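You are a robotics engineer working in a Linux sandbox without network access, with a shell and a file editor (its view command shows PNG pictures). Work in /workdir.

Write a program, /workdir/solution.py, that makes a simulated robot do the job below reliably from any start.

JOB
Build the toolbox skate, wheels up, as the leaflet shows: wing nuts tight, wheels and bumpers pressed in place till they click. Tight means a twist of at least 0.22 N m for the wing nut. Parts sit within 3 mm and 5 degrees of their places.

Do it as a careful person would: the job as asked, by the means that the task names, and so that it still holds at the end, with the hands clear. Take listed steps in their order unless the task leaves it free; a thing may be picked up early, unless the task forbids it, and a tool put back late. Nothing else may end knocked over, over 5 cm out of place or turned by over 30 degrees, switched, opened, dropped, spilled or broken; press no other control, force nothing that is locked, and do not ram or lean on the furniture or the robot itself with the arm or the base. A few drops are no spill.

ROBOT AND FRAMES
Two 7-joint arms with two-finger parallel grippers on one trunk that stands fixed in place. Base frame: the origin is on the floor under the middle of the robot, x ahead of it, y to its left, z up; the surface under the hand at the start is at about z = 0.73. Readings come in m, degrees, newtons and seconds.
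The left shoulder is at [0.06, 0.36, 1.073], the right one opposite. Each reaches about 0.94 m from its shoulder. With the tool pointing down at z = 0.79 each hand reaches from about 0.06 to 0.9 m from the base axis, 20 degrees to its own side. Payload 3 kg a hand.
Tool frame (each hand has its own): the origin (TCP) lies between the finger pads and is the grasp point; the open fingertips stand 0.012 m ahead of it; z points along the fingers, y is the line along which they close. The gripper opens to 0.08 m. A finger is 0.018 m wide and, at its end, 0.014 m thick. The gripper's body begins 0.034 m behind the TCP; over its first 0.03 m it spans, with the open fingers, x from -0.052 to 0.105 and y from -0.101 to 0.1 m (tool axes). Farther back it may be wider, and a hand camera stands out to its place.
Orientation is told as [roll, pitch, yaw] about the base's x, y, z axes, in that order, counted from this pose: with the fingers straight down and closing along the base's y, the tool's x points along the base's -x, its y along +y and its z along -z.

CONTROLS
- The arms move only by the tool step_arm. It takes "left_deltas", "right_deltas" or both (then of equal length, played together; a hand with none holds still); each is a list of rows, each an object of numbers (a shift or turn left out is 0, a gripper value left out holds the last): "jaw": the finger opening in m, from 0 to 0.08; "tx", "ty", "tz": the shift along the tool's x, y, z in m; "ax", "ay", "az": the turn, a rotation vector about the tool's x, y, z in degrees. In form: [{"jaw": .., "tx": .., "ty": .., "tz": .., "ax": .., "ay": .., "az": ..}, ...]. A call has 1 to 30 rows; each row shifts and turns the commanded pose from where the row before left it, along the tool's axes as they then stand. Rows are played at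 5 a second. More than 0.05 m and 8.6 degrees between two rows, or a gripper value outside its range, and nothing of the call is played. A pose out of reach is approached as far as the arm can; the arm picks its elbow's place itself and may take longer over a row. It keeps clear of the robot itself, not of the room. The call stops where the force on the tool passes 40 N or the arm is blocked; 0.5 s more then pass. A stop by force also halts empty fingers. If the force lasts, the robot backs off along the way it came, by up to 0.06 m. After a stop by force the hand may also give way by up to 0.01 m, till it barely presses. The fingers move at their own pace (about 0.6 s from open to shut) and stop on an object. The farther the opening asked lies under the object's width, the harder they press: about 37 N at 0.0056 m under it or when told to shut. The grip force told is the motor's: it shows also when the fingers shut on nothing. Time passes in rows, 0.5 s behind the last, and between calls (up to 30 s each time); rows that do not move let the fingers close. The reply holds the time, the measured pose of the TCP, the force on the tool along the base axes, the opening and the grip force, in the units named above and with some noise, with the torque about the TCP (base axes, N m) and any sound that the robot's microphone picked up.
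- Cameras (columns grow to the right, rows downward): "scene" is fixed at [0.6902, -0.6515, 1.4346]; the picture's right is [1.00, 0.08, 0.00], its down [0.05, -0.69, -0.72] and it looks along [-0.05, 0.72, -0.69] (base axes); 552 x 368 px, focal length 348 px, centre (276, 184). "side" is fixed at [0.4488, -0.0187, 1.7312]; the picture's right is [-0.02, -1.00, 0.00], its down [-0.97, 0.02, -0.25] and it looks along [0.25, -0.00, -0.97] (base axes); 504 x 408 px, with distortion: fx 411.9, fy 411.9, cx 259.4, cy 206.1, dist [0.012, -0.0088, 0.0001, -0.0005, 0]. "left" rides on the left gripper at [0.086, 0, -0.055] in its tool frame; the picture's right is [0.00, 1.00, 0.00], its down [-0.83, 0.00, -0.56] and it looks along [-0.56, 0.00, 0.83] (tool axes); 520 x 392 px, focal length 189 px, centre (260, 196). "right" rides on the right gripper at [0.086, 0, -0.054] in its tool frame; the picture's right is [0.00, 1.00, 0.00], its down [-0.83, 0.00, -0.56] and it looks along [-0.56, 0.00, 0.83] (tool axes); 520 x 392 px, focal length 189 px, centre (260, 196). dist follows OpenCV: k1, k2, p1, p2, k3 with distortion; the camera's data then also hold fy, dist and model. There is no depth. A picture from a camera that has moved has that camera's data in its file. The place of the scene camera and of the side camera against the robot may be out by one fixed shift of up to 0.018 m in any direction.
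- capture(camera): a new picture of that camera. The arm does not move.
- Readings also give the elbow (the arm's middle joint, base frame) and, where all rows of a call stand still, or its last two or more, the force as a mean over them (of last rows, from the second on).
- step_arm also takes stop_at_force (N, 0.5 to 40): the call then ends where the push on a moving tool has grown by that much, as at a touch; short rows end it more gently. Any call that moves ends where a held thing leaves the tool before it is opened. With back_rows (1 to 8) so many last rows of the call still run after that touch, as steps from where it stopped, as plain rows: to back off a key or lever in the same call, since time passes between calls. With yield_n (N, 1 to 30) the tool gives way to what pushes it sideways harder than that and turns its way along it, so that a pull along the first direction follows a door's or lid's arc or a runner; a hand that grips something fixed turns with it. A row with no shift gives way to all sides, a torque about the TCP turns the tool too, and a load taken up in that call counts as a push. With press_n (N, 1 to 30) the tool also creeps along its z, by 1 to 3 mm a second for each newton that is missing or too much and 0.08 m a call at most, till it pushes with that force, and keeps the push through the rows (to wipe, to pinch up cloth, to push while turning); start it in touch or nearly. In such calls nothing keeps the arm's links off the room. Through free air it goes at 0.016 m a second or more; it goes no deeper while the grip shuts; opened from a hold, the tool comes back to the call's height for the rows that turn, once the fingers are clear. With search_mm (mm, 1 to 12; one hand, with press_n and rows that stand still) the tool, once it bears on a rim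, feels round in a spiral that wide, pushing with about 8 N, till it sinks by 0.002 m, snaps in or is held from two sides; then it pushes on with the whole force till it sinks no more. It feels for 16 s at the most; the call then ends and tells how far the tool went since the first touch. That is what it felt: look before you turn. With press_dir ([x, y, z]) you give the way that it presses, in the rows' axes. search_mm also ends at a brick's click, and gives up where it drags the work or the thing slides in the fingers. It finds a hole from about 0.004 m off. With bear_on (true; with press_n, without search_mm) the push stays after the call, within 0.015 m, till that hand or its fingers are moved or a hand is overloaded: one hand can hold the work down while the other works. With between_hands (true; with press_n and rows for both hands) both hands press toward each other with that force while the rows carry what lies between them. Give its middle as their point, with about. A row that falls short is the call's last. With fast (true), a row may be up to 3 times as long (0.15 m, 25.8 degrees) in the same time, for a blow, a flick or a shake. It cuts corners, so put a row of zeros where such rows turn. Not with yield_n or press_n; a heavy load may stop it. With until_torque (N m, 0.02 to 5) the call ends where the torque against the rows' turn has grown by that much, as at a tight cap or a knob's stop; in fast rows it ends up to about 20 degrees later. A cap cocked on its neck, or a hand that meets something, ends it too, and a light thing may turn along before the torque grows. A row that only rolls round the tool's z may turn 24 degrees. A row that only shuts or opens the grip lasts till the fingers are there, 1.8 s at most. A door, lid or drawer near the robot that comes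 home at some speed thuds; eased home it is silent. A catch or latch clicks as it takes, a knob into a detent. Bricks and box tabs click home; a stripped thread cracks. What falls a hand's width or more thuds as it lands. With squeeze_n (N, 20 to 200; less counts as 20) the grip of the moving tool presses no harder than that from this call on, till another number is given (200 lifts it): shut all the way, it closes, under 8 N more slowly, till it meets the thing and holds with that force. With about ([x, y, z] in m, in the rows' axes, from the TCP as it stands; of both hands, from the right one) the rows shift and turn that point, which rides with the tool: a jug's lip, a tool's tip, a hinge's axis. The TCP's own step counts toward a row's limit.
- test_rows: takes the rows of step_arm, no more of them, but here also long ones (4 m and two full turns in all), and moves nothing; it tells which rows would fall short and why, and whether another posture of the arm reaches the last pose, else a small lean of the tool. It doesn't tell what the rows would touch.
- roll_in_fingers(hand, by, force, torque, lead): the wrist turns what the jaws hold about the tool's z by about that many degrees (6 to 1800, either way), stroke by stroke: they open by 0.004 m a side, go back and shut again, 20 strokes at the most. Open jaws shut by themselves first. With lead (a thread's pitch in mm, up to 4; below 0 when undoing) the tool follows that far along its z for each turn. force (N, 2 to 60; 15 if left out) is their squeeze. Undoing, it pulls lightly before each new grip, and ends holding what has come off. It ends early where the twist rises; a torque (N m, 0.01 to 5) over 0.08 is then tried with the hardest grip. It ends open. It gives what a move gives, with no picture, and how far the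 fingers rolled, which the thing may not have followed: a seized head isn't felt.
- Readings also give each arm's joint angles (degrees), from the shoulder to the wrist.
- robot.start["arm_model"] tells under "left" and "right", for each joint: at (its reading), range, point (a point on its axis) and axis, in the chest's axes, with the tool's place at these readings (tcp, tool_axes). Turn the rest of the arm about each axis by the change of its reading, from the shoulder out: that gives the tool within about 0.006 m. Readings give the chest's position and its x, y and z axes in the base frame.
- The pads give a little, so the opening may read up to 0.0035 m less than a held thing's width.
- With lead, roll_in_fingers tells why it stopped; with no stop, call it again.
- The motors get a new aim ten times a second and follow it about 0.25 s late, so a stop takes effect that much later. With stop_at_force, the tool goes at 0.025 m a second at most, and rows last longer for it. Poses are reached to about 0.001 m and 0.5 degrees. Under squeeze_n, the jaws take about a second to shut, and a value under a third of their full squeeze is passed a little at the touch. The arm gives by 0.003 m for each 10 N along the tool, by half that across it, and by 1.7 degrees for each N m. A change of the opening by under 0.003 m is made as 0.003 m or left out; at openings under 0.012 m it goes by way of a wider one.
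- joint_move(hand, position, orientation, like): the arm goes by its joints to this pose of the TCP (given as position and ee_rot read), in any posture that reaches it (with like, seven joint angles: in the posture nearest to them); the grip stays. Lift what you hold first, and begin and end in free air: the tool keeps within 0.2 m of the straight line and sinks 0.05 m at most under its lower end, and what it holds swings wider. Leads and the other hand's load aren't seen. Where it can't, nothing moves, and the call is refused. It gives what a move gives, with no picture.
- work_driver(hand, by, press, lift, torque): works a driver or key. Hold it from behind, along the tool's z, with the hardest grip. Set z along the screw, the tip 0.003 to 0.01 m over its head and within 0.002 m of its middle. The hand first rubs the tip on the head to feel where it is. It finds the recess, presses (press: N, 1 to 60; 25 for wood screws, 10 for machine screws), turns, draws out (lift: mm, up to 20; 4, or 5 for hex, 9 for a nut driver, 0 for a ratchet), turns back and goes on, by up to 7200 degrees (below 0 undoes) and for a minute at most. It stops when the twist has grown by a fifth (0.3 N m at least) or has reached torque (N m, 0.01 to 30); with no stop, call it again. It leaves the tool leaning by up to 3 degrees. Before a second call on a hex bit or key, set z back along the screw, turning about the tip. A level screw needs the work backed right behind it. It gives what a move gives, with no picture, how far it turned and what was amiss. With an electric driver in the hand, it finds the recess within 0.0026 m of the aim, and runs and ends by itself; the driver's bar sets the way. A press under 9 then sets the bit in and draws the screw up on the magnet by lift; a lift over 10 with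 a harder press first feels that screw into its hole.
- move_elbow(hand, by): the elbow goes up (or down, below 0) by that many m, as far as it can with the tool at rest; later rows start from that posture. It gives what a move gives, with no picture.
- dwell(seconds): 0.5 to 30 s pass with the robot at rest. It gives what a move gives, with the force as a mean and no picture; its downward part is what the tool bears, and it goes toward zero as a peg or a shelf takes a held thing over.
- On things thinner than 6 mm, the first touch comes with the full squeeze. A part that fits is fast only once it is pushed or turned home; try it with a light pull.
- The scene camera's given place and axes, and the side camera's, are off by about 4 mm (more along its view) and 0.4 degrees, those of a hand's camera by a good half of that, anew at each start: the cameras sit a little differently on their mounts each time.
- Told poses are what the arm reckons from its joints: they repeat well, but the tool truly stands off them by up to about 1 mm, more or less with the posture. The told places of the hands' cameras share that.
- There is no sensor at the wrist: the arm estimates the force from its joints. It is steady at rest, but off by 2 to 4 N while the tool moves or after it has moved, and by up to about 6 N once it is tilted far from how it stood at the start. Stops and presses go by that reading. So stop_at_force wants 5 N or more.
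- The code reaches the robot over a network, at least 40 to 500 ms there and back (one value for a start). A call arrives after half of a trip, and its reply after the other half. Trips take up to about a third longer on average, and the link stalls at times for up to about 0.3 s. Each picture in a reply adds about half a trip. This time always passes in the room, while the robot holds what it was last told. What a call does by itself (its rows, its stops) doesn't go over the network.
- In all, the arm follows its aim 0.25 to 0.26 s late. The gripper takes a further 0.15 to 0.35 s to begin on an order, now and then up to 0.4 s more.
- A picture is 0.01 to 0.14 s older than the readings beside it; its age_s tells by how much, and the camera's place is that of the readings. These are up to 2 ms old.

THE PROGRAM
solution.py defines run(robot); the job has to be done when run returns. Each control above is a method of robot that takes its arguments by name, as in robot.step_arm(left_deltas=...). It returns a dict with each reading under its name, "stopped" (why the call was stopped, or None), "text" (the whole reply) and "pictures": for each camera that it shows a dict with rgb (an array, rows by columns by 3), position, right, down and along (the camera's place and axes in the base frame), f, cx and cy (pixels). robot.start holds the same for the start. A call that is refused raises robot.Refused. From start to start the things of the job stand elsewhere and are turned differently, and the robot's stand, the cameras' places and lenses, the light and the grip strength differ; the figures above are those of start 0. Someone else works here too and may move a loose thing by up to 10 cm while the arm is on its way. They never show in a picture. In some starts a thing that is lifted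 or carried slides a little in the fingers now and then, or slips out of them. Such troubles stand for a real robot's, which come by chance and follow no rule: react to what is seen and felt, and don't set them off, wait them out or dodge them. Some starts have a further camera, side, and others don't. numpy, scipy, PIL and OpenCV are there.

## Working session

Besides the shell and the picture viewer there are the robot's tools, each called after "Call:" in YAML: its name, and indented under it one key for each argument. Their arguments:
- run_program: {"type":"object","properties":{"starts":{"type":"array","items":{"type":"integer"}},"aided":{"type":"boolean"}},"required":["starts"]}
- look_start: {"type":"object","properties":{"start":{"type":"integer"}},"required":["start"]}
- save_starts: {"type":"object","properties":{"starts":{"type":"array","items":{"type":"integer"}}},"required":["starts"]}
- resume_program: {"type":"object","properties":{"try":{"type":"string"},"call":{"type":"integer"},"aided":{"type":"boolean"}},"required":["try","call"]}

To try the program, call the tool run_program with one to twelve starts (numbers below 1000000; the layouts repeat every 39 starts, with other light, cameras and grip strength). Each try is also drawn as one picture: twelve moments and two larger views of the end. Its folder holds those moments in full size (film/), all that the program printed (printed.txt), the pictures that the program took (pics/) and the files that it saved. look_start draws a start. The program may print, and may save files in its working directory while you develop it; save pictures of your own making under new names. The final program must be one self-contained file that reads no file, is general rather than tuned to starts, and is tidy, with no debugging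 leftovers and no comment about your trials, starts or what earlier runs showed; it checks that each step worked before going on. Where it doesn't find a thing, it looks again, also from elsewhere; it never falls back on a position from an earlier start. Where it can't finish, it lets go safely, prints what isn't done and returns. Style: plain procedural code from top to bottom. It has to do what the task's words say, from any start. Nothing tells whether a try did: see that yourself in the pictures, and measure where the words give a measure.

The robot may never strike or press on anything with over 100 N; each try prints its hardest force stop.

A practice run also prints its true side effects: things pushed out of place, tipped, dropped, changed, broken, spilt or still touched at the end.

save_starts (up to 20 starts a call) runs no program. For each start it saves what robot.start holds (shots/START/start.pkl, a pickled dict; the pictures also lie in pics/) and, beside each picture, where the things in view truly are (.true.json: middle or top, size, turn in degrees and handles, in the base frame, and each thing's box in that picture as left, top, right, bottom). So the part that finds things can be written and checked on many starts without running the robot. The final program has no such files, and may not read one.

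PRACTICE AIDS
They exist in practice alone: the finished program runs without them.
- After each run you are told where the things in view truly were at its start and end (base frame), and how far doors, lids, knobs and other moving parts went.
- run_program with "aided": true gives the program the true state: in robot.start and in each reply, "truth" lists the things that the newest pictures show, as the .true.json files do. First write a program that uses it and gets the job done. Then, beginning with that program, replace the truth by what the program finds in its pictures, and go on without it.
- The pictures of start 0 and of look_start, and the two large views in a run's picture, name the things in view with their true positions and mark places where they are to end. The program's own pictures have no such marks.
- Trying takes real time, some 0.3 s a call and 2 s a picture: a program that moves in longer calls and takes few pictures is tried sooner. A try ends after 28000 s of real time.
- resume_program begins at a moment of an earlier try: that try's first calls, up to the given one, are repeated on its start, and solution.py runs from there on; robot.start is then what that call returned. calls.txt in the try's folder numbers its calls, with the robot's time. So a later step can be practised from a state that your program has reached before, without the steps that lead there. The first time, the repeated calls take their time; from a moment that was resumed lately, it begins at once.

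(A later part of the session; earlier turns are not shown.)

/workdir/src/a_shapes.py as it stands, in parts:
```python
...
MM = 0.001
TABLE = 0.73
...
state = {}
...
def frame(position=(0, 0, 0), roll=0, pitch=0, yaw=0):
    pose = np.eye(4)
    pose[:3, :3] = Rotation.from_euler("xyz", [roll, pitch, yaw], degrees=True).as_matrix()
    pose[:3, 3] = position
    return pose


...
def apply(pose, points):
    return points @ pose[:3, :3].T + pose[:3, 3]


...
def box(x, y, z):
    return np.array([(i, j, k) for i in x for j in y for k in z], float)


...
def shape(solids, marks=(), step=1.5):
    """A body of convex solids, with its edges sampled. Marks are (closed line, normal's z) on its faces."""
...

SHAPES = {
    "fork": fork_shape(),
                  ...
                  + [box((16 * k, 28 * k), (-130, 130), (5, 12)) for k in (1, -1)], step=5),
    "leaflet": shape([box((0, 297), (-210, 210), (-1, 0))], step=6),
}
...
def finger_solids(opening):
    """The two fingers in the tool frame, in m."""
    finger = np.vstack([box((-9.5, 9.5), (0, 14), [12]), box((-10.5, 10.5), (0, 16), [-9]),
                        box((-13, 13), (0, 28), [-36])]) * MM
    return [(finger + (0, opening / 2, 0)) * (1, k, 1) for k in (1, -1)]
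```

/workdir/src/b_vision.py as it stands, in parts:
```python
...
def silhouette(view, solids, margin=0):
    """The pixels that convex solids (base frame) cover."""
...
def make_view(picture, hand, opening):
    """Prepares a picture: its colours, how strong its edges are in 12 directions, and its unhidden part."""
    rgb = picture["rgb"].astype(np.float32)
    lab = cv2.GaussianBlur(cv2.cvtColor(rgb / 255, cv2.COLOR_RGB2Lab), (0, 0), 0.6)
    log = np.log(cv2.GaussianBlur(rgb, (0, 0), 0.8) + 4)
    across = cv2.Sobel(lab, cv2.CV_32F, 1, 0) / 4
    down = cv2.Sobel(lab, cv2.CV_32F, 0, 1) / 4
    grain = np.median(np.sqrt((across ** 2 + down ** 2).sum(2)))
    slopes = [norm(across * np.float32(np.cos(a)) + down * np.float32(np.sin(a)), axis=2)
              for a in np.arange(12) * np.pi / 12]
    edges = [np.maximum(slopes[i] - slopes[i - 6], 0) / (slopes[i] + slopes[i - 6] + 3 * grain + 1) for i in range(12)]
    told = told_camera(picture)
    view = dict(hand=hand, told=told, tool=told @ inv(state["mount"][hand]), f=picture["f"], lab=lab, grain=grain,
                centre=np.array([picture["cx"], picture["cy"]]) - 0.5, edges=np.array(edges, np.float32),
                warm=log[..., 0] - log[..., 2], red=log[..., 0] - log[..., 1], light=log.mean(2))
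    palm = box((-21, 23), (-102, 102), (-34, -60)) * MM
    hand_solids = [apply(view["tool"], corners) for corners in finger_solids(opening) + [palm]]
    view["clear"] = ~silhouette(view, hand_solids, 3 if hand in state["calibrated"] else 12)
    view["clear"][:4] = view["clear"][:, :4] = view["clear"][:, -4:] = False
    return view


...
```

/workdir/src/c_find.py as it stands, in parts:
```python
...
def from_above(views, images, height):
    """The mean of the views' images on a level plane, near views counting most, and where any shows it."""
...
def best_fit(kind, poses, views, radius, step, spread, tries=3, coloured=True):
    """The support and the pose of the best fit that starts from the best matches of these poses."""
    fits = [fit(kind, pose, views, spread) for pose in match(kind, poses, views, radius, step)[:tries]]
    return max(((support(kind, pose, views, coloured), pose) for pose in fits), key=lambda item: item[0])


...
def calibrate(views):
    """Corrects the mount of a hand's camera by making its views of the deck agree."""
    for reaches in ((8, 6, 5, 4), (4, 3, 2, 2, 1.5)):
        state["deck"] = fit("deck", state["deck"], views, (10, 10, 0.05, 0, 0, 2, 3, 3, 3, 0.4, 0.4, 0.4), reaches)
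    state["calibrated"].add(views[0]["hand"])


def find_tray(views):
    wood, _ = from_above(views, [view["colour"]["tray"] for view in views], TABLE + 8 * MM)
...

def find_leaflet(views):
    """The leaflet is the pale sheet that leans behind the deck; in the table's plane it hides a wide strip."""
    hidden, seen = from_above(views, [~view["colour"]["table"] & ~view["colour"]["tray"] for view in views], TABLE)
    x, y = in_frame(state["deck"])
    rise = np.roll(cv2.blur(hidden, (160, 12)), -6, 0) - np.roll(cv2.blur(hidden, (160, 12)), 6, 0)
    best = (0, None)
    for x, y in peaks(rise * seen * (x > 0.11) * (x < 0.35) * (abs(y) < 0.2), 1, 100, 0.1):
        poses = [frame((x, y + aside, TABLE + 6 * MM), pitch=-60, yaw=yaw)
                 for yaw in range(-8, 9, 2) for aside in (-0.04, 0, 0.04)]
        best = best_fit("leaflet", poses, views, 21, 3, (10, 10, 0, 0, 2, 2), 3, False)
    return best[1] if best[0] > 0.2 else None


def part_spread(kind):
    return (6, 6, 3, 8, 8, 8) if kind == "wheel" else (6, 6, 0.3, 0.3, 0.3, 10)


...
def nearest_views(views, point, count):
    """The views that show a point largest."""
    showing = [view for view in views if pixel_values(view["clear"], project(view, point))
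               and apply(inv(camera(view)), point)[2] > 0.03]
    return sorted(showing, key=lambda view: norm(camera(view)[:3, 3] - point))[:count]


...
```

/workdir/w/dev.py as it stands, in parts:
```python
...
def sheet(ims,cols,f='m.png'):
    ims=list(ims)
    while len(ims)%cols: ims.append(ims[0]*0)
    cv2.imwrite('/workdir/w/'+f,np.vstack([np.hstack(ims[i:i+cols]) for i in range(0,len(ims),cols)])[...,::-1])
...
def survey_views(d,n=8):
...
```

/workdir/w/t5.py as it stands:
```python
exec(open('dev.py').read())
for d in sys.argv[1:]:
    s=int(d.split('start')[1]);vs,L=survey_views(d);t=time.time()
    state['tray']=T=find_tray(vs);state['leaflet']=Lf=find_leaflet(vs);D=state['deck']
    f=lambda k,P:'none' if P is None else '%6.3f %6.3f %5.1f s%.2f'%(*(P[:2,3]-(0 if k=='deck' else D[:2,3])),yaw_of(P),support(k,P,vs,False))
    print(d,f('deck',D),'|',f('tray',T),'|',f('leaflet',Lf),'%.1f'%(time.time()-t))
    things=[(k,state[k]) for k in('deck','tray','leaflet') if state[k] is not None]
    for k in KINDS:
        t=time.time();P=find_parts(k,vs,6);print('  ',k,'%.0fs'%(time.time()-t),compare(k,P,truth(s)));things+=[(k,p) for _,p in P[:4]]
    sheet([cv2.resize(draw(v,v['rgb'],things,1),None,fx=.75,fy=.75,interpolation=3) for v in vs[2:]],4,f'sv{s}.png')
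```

```bash
cd /workdir/src; python3 - <<'E'
def sub(f,a,b):
    s=open(f).read();assert a in s,(f,a);open(f,'w').write(s.replace(a,b))
sub('a_shapes.py','''SHAPES = {''','''def leaflet_shape():
    """Origin: the middle of the lower edge; x runs up the sheet. The marks are its panels and a dark drawing."""
    panels = [(8, 139, -201, -49.5), (8, 139, 101, 201), (139, 269, -201, -101), (139, 269, 0, 101), (37, 93, -192, -58)]
    marks = [([(a, c, 0), (b, c, 0), (b, d, 0), (a, d, 0)], 1) for a, b, c, d in panels]
    return shape([box((0, 299), (-210, 210), (-1, 0))], marks, 6)


SHAPES = {''')
sub('a_shapes.py','''shape([box((0, 297), (-210, 210), (-1, 0))], step=6),''','leaflet_shape(),')
sub('b_vision.py','''    palm = box((-21, 23), (-102, 102), (-34, -60)) * MM
    hand_solids = [apply(view["tool"], corners) for corners in finger_solids(opening) + [palm]]
    view["clear"] = ~silhouette(view, hand_solids, 3 if hand in state["calibrated"] else 12)
    view["clear"][:4] = view["clear"][:, :4] = view["clear"][:, -4:] = False
    return view
''','''    mask_hand(view)
    return view


def mask_hand(view):
    palm = box((-21, 21), (-102, 102), (-34.5, -60)) * MM
    solids = [apply(view["tool"], corners) for corners in finger_solids(view["opening"]) + [palm]]
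    view["clear"] = ~silhouette(view, solids, 2 if view["hand"] in state["calibrated"] else 12)
    view["clear"][:4] = view["clear"][:, :4] = view["clear"][:, -4:] = False
''')
sub('b_vision.py','light=log.mean(2))','light=log.mean(2), opening=opening)')
sub('c_find.py','''    state["calibrated"].add(views[0]["hand"])
''','''    state["calibrated"].add(views[0]["hand"])
    for view in views:
        mask_hand(view)
''')
s=open('c_find.py').read();i=s.index('def find_leaflet');j=s.index('def part_spread')
s=s[:i]+'''def find_leaflet(views):
    """The leaflet leans back behind the deck, about square to it."""
    behind = state["deck"] @ frame((0.25, 0, -2 * MM))
    poses = [behind @ frame((x, y, 0), pitch=-60, yaw=yaw)
             for x in (-0.03, 0.03) for y in (-0.06, 0, 0.06) for yaw in np.arange(-6, 6.1, 1.5)]
    near = nearest_views(views, behind[:3, 3] + (0, 0, 0.05), 4)
    score, pose = best_fit("leaflet", poses, near, 30, 3, (10, 10, 0, 0, 1, 2), 6, False)
    return pose if score > 0.2 else None


'''+s[j:]
open('c_find.py','w').write(s)
E
cd ../w; python3 t5.py 009_start3 009_start5 > o0 2>&1 & python3 t5.py 009_start21 009_start31 > o1 2>&1; wait; cat o0 o1
```

```text
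009_start3  0.695 -0.009   0.1 s0.76 |  0.160  0.015 -10.1 s0.71 | none 1.7
   fork 7s 0.74(-1 1 1 0°) 0.71(-0 1 1 0°) 0.50(-0 -0 1 1°) 0.31[x 0.26 0.44] 0.30[x 0.49 0.58] 0.24[x 0.32 -0.28]
   wing nut 2s 0.60(-1 -2 1 -0°) 0.50(-1 -1 1 -1°) 0.47(1 -2 0 -0°) 0.31[x 0.77 -0.40] 0.30(3 -5 0 2°) 0.29[x 0.90 0.55]
   wheel 2s 0.90(1 1 1 2°) 0.89(0 1 0 1°) 0.88(1 0 0 3°) 0.78(-1 -2 1 2°) 0.21[x 0.87 0.12]
   bumper 1s 0.76(-1 -1 0 0°) 0.69(-1 0 -0 0°) 0.65(-1 -3 -0 0°) 0.53(-2 -2 0 0°) 0.45[x 0.92 0.56] 0.29[x 0.70 -0.52]
009_start5  0.594  0.040   0.1 s0.74 |  0.142  0.004   0.8 s0.62 | none 1.5
   fork 6s 0.73(-0 1 1 1°) 0.70(-1 0 1 -1°) 0.59(-0 1 1 -0°) 0.36[x 0.21 0.43] 0.29[x 0.63 0.67] 0.27[x 0.49 0.60]
   wing nut 2s 0.68(2 -0 0 -0°) 0.63(1 -1 0 1°) 0.61(2 0 0 0°) 0.54(2 -1 0 1°) 0.40[x 0.84 -0.27] 0.32[x 0.54 -0.42]
   wheel 2s 0.94(3 1 -0 2°) 0.87(1 1 0 1°) 0.78(0 -1 2 2°) 0.76(-0 -1 1 -1°) 0.24[x 0.94 -0.10] 0.23[x 0.87 -0.10]
   bumper 1s 0.80(1 -0 -0 0°) 0.77(1 -1 0 0°) 0.73(0 0 -0 0°) 0.70(1 -0 -0 0°) 0.45[x 0.82 0.61] 0.37[x 0.60 -0.46]
009_start21  0.595 -0.160   0.0 s0.89 |  0.148  0.025  -8.4 s0.82 |  0.238 -0.000   3.1 s0.84 1.8
   fork 8s 0.77(0 -0 0 0°) 0.71(-0 0 1 0°) 0.60(1 0 1 0°) 0.27[x 0.05 -0.31] 0.25[x 0.35 0.39] 0.24[x 0.56 -0.01]
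   wing nut 2s 0.68(-2 -0 1 -0°) 0.66(-2 -0 0 -1°) 0.63(-1 -1 1 0°) 0.62(-1 -1 0 0°) 0.35[x 0.71 -0.52] 0.34[x 0.76 -0.31]
   wheel 1s 0.91(-1 0 1 1°) 0.90(0 -1 0 1°) 0.90(-0 -0 1 1°) 0.87(-1 -1 1 1°)
   bumper 1s 0.79(-1 1 0 0°) 0.78(-1 0 -0 0°) 0.70(-1 -1 -0 0°) 0.70(-0 -1 -0 0°) 0.40[x 0.60 -0.67] 0.39[x 0.82 0.41]
009_start31  0.645  0.040   0.2 s0.85 |  0.164  0.077 -11.9 s0.79 | none 1.5
   fork 7s 0.69(-0 1 1 -0°) 0.63(-1 2 1 0°) 0.62(0 -1 1 -1°) 0.28[x 0.27 0.38] 0.27[x 0.25 0.42] 0.24[x 0.25 0.45]
   wing nut 2s 0.65(1 -1 0 -1°) 0.62(-0 -1 0 -1°) 0.60(-0 -1 0 -1°) 0.53(0 -2 0 2°) 0.35[x 0.83 -0.26] 0.25[x 0.59 -0.42]
   wheel 2s 0.91(1 -0 0 2°) 0.91(2 1 0 2°) 0.85(1 1 1 3°) 0.67(1 1 1 -1°) 0.29[x 0.87 0.19] 0.25[x 0.95 -0.12]
   bumper 1s 0.78(-0 -1 -0 0°) 0.75(-0 -1 -0 0°) 0.72(-0 -1 -0 0°) 0.71(0 -1 0 0°) 0.44[x 0.87 0.61] 0.30[x 0.65 -0.47]
```

```bash
cd /workdir/w; cat > t6.py <<'E'
exec(open('dev.py').read())
ims=[]
for d in sys.argv[1:]:
    vs,L=survey_views(d)
    rgb=np.dstack([from_above(vs,[v['rgb'][...,c] for v in vs],TABLE+.005)[0] for c in range(3)])
    ev=np.dstack([from_above(vs,[v['colour'][k] for v in vs],TABLE+.005)[0]*255 for k in('wheel','table','fork')])
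    for a in(rgb,ev): ims.append(a.astype(np.uint8)[420:40:-1,700:100:-1])
    v=vs[7];m=v['rgb'].copy();m[v['colour']['fork']]=(0,0,255);m[~v['clear']]//=2;ims.append(np.pad(m[:380],((0,0),(0,80),(0,0))))
sheet([cv2.resize(i,None,fx=.85,fy=.85,interpolation=3) for i in ims],3)
E
python3 t6.py 009_start3 009_start31
```

```text
(no output)
```

View /workdir/w/m.png

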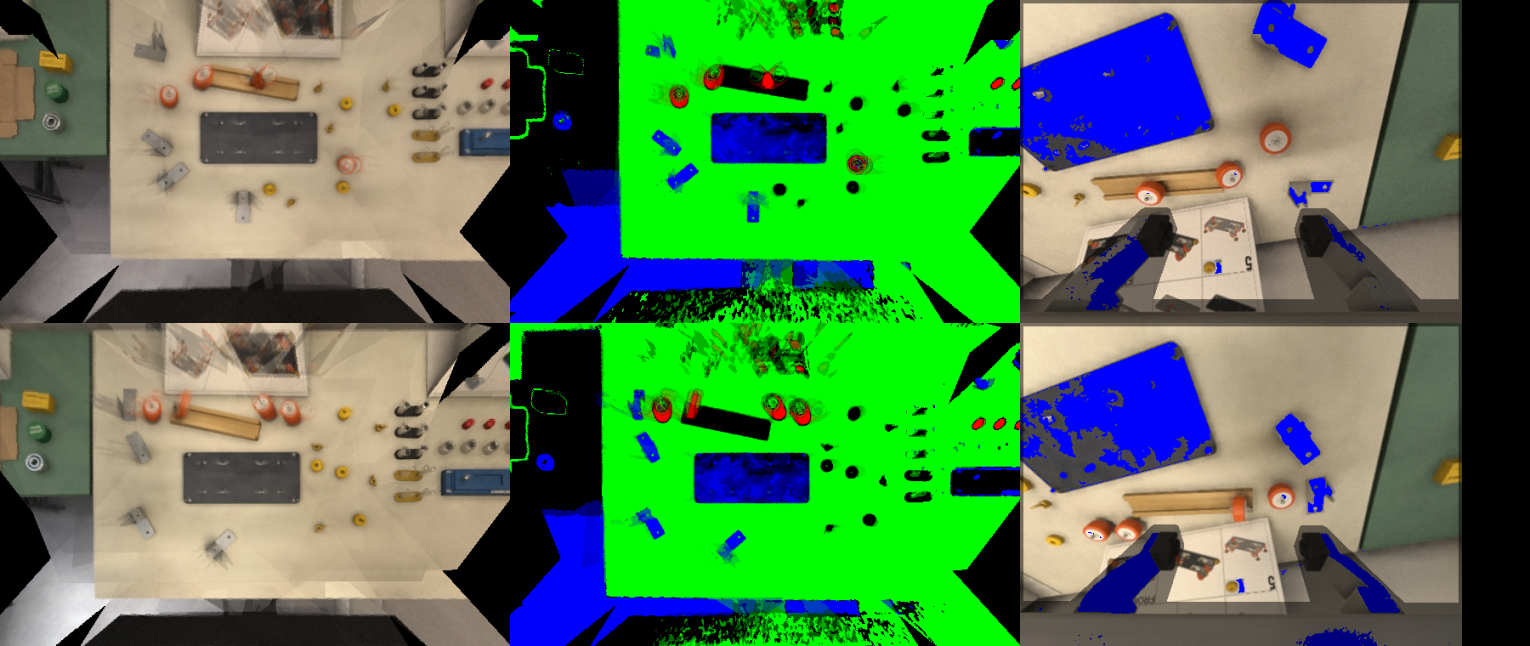

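```bash
cd /workdir/runs; sed -n '/^def run/,$p' 005_start0/solution.py | tail -22; grep -v truth 005_start0/printed.txt | cut -c1-260 | tail -24; grep -v truth 006_start0/printed.txt | cut -c1-200 | head -30
```

```text
    step(h,[{},{},{}]);show('rest',h)
    step(h,[dict(tz=.003)]*10,stop_at_force=8);show('touch',h);snap(h,'hold2')
    step(h,[{},{},{}]);show('rest',h)
    step(h,[dict(jaw=0.05)]);show('open',h)
    go(h,tp+[0,0,.1]);snap(h,'hold3')
    np_=np.array([0.4993,-0.0807,0.73]);R=rot([0,0,12.6])
    go(h,np_+[0,0,.1],R,jaw=0.035)
    fine(h,np_+[0,0,.0145],R);show('down',h)
    step(h,[dict(jaw=0.0)],squeeze_n=30);show('grip',h)
    go(h,np_+[0,0,.08],R);show('lift',h);snap(h,'nut0')
    tp=np.array([0.6456-.041,0.0396+.055,0.7404]);R=rot([0,0,90])
    go(h,tp+[0,0,.08],R)
    fine(h,tp+[0,0,.0145+.018],R);show('over',h);snap(h,'nut1')
    step(h,[dict(tz=.002)]*10,stop_at_force=6);show('touch',h);snap(h,'nut2')
    step(h,[{},{},{}]);show('rest',h)
    for i in range(3):
        step(h,[dict(az=15)]*3,press_n=6);show('turn',h)
    snap(h,'nut3')
    for i in range(4):
        r=robot.roll_in_fingers(hand=h,by=720,lead=1.25,torque=0.3);S['r']=r;show('roll',h);snap(h,f'nut{4+i}')
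        if 'truth' in r: print([t for t in r['truth'] if t['name']=='wing nut' and abs(t['centre'][0]-.605)<.02])
    print(r['text'])
time_s: 289.3
left_position: [0.4016, 0.4998, 1.0501]
left_ee_rot: [0.0, 0.0, 0.0]
left_force: [0.5, 0.1, -0.3]
left_mean force: [0.58, -0.01, -0.09]
left_torque: [0.09, -0.1, -0.06]
left_gripper_width: 0.08
left_finger_force: 0.0
left_joint angles: [-7.7, -31.4, -14.0, 151.9, -8.4, 59.1, -15.3]
left_elbow: [-0.038, 0.367, 1.384]
right_position: [0.6034, 0.0951, 0.7549]
right_ee_rot: [0.0, -0.4, 90.3]
right_force: [1.9, 2.8, -1.8]
right_mean force: [2.05, 2.8, -1.77]
right_torque: [-0.33, 0.23, 0.0]
right_gripper_width: 0.0454
right_finger_force: 0.1
right_joint angles: [25.2, 55.6, 17.9, 84.2, -21.3, 43.3, -38.9]
right_elbow: [0.3251, -0.207, 1.1871]
chest position: [0.0, 0.0, 1.073]
chest axes: [[1.0, 0.0, 0.0], [0.0, 1.0, 0.0], [0.0, 0.0, 1.0]]
fingers rolled: 108.0
strokes: 3
stopped: the twist at the wrist rose to the torque asked for
al 292.5 [0.6041, 0.0952, 0.7557] [0.0, -0.1, 68.9] F [0.7, 1.0, -1.9] T [-0.14, 0.08, -0.03] w 0.0454 0.0  
grip 294.8 [0.6037, 0.0952, 0.7556] [0.0, -0.1, 69.1] F [-1.1, 2.1, -1.4] T [-0.19, 0.15, -0.04] w 0.0161 36.8  
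0 66.0 -0.03 0.0161 36.6 None []
1 63.1 0.04 0.0159 36.9 None []
2 60.0 0.03 0.0158 36.8 None []
3 56.7 0.0 0.0156 36.9 None []
4 53.7 0.03 0.0154 37.2 None []
5 50.6 -0.09 0.0151 37.0 None []
6 48.0 0.11 0.0151 36.5 None []
7 45.2 0.3 0.0151 37.1 None []
8 42.6 0.45 0.0151 36.9 None []
9 39.3 0.39 0.0153 37.0 None []
10 36.5 0.4 0.0156 36.9 None []
11 33.6 0.51 0.0159 37.1 None []
12 31.0 0.68 0.0161 37.1 None []
13 28.1 0.68 0.0162 36.9 None []
 -1.9, 0.7]
right_mean force: [2.32, -0.31, -0.11]
right_torque: [0.29, 0.32, 0.68]
right_gripper_width: 0.0162
right_finger_force: 36.9
right_joint angles: [34.5, 53.9, 6.6, 84.6, -7.9, 41.9, 16.1]
right_elbow: [0.3049, -0.1799, 1.1929]
right joints allow a turn about the tool's z of: [130.0, -250.0]
chest position: [0.0, 0.0, 1.073]
chest axes: [[1.0, 0.0, 0.0], [0.0, 1.0, 0.0], [0.0, 0.0, 1.0]]
0 23.3 0.7 0.0162 37.3 None []
1 18.3 0.8 0.0163 36.8 None []
2 13.6 1.04 0.0165 36.8 None []
3 8.6 1.04 0.0166 37.4 None []
```

```bash
cd /workdir/runs; grep -E "^(touch|rest|turn|roll|over|grip|open|down|lift)" 005_start0/printed.txt | cut -c1-330; tail -32 005_start0/calls.txt | tr '\n' ';'; grep -E "^(in|out)" 007_start0/printed.txt | cut -c1-130 | tail -16
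```

```text
down 21.3 [0.5151, 0.0492, 0.7538] [-0.1, 0.2, 74.7] F [2.0, -0.9, -2.3] T [0.01, 0.13, 0.13] w 0.0499 0.0  
grip 23.3 [0.5156, 0.0494, 0.7534] [0.1, -0.2, 74.7] F [1.8, 0.6, -1.4] T [-0.01, 0.15, 0.08] w 0.036 36.7  
lift 24.9 [0.5148, 0.0497, 0.8006] [-0.1, 0.1, 74.7] F [1.2, -0.6, -2.2] T [0.03, 0.24, 0.0] w 0.036 36.7  
over 28.5 [0.6049, 0.1525, 0.7864] [0.1, 0.1, 90.2] F [0.7, 0.2, -2.5] T [-0.01, 0.1, 0.09] w 0.036 36.9  
rest 30.7 [0.6048, 0.1526, 0.7868] [0.1, 0.1, 90.2] F [0.6, 0.3, -2.5] T [-0.02, 0.1, 0.09] w 0.036 37.0  
touch 33.8 [0.6047, 0.1526, 0.7616] [0.1, -0.4, 90.1] F [2.2, -0.2, -2.9] T [0.08, 0.24, 0.14] w 0.036 36.7 stopped in row 10 (right hand): the force on the tool changed by as much as was asked; the commanded pose now lies on the row's line, as far along as the tool got {'stopped in row 10 (right hand)': "the force on the tool c
rest 35.9 [0.6048, 0.1525, 0.7616] [0.1, -0.4, 90.1] F [2.9, -0.4, -2.7] T [0.08, 0.23, 0.12] w 0.036 36.9  
open 37.4 [0.6048, 0.1525, 0.7616] [0.1, -0.4, 90.1] F [2.7, 0.1, -2.8] T [0.06, 0.25, 0.11] w 0.0499 0.1  
down 45.0 [0.4995, -0.0809, 0.7441] [-0.1, -0.2, 12.5] F [1.6, -1.3, -0.3] T [0.17, 0.15, -0.01] w 0.0349 0.1  
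grip 46.9 [0.4995, -0.081, 0.7442] [-0.1, -0.2, 12.5] F [1.5, -1.3, -0.2] T [0.15, 0.15, -0.01] w 0.0161 27.9  
lift 48.2 [0.4995, -0.0809, 0.8093] [0.0, 0.3, 13.0] F [1.2, -2.4, -3.6] T [0.13, 0.16, 0.06] w 0.0166 29.3  
over 54.2 [0.605, 0.0944, 0.7729] [0.2, 0.0, 90.2] F [1.8, 1.1, -1.5] T [-0.15, 0.36, 0.17] w 0.0161 28.2  
touch 57.0 [0.6045, 0.0946, 0.764] [0.2, 0.0, 90.2] F [2.0, 0.3, -1.1] T [0.03, 0.28, 0.21] w 0.0161 27.9 stopped in row 6 (right hand): the force on the tool changed by as much as was asked; the commanded pose now lies on the row's line, as far along as the tool got {'stopped in row 6 (right hand)': "the force on the tool chang
rest 59.1 [0.6045, 0.0946, 0.764] [0.2, 0.0, 90.2] F [1.6, 0.4, -0.8] T [0.01, 0.27, 0.21] w 0.0161 27.6  
turn 60.6 [0.6047, 0.0955, 0.7628] [0.0, 0.0, 45.5] F [-0.7, 2.1, 4.8] T [-0.14, 0.16, 0.23] w 0.0151 24.9  
turn 62.2 [0.6048, 0.0952, 0.7626] [0.1, -0.1, 0.3] F [-0.3, 0.7, 4.7] T [-0.17, 0.2, 0.26] w 0.0151 25.2  
turn 63.8 [0.6047, 0.095, 0.7623] [0.0, -0.1, -44.6] F [-2.1, -2.0, 6.2] T [-0.11, 0.31, 0.15] w 0.0151 25.1  
roll 124.2 [0.6047, 0.095, 0.7598] [0.3, 0.5, -44.4] F [1.3, -0.4, 0.0] T [0.0, 0.24, 0.08] w 0.0449 0.2  {'fingers rolled': 720.0, 'strokes': 5}
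roll 194.0 [0.6051, 0.0944, 0.7566] [0.4, -0.1, -35.3] F [1.4, -0.4, -2.0] T [0.02, 0.1, 0.11] w 0.0454 0.1  {'fingers rolled': 720.0, 'strokes': 7}
roll 256.3 [0.6039, 0.0954, 0.7547] [0.1, -0.3, -35.9] F [-1.4, 0.6, 1.4] T [0.04, -0.13, 0.04] w 0.0454 0.0  {'fingers rolled': 720.0, 'strokes': 5}
roll 289.3 [0.6034, 0.0951, 0.7549] [0.0, -0.4, 90.3] F [1.9, 2.8, -1.8] T [-0.33, 0.23, 0.0] w 0.0454 0.1 the twist at the wrist rose to the torque asked for {'fingers rolled': 108.0, 'strokes': 3}
21 30.7 s step_arm;22 33.8 s step_arm;23 34.2 s capture;24 35.9 s step_arm;25 37.4 s step_arm;26 38.8 s step_arm;27 39.2 s capture;28 42.5 s step_arm;29 43.9 s step_arm;30 45.0 s step_arm;31 46.9 s step_arm;32 48.2 s step_arm;33 48.7 s capture;34 51.8 s step_arm;35 53.1 s step_arm;36 54.2 s step_arm;37 54.6 s capture;38 57.0 s step_arm;39 57.4 s capture;40 59.1 s step_arm;41 60.6 s step_arm;42 62.2 s step_arm;43 63.8 s step_arm;44 64.2 s capture;45 124.2 s roll_in_fingers;46 124.6 s capture;47 194.0 s roll_in_fingers;48 194.4 s capture;49 256.3 s roll_in_fingers;50 256.7 s capture;51 289.3 s roll_in_fingers;52 289.7 s capture;in 423.5 [0.582, 0.197, 0.7632] [0.2, 0.0, 104.9] F [0.6, 0.7, 0.7] T [-0.04, 0.26, 0.23] w 0.0278 37.1  {'stops so far': '1, the 
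in 425.1 [0.5818, 0.197, 0.7629] [0.2, 0.0, 104.9] F [0.4, 0.7, 1.1] T [-0.03, 0.24, 0.22] w 0.0278 36.4  {'stops so far': '1, the
in 426.7 [0.5817, 0.1972, 0.7629] [0.2, 0.0, 104.9] F [-0.5, 0.0, 2.9] T [-0.05, 0.27, 0.23] w 0.0278 37.0  {'stops so far': '1, t
in 428.3 [0.5812, 0.1972, 0.7624] [0.2, 0.0, 104.9] F [-1.4, -0.9, 4.4] T [-0.05, 0.29, 0.23] w 0.0279 37.3  {'stops so far': '1, 
in 429.8 [0.5809, 0.1975, 0.762] [0.3, 0.0, 104.9] F [-3.3, -2.1, 5.9] T [-0.07, 0.3, 0.22] w 0.0281 37.1  {'stops so far': '1, th
in 431.3 [0.5812, 0.1975, 0.7574] [0.3, 0.1, 105.0] F [1.0, 2.0, -0.9] T [-0.16, 0.42, 0.19] w 0.0315 36.9  {'stops so far': '1, t
in 432.8 [0.5813, 0.1976, 0.7573] [0.3, 0.0, 104.9] F [-1.7, 0.4, 0.5] T [-0.19, 0.42, 0.19] w 0.0323 36.9  {'stops so far': '1, t
in 434.3 [0.5813, 0.1977, 0.7571] [0.3, 0.0, 104.9] F [-1.8, 0.0, 0.9] T [-0.18, 0.43, 0.19] w 0.0323 37.5  {'stops so far': '1, t
in 435.8 [0.5815, 0.1977, 0.7566] [0.3, 0.0, 104.9] F [-2.4, -0.7, 2.4] T [-0.19, 0.44, 0.19] w 0.0323 37.0  {'stops so far': '1, 
in 437.4 [0.5816, 0.1977, 0.7561] [0.3, 0.0, 104.9] F [-3.1, -1.7, 4.2] T [-0.19, 0.46, 0.2] w 0.0323 37.0  {'stops so far': '1, t
in 438.9 [0.5814, 0.1977, 0.7556] [0.3, 0.0, 104.9] F [-3.1, -1.5, 4.1] T [-0.2, 0.45, 0.2] w 0.0323 37.3  {'stops so far': '1, th
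in 440.4 [0.5813, 0.1976, 0.7536] [0.1, 0.0, 104.9] F [0.6, 0.4, 2.6] T [-0.06, 0.39, 0.21] w 0.0323 37.1  {'stops so far': '1, th
in 441.9 [0.5813, 0.1976, 0.7535] [0.1, 0.0, 104.9] F [-0.9, -1.1, 5.3] T [-0.05, 0.38, 0.2] w 0.0323 37.5  {'stops so far': '1, t
in 443.4 [0.5813, 0.1976, 0.7535] [0.1, -0.1, 104.9] F [-1.7, -2.0, 7.2] T [-0.06, 0.39, 0.2] w 0.0323 37.2  {'stops so far': '1, 
in 445.0 [0.5813, 0.1977, 0.7535] [0.1, -0.1, 104.9] F [-2.4, -2.8, 8.8] T [-0.06, 0.39, 0.2] w 0.0323 37.1  {'stops so far': '1, 
in 446.5 [0.5814, 0.1977, 0.7534] [0.1, -0.1, 104.9] F [-3.5, -3.9, 10.8] T [-0.08, 0.41, 0.2] w 0.0323 37.0  {'stops so far': '1,
```

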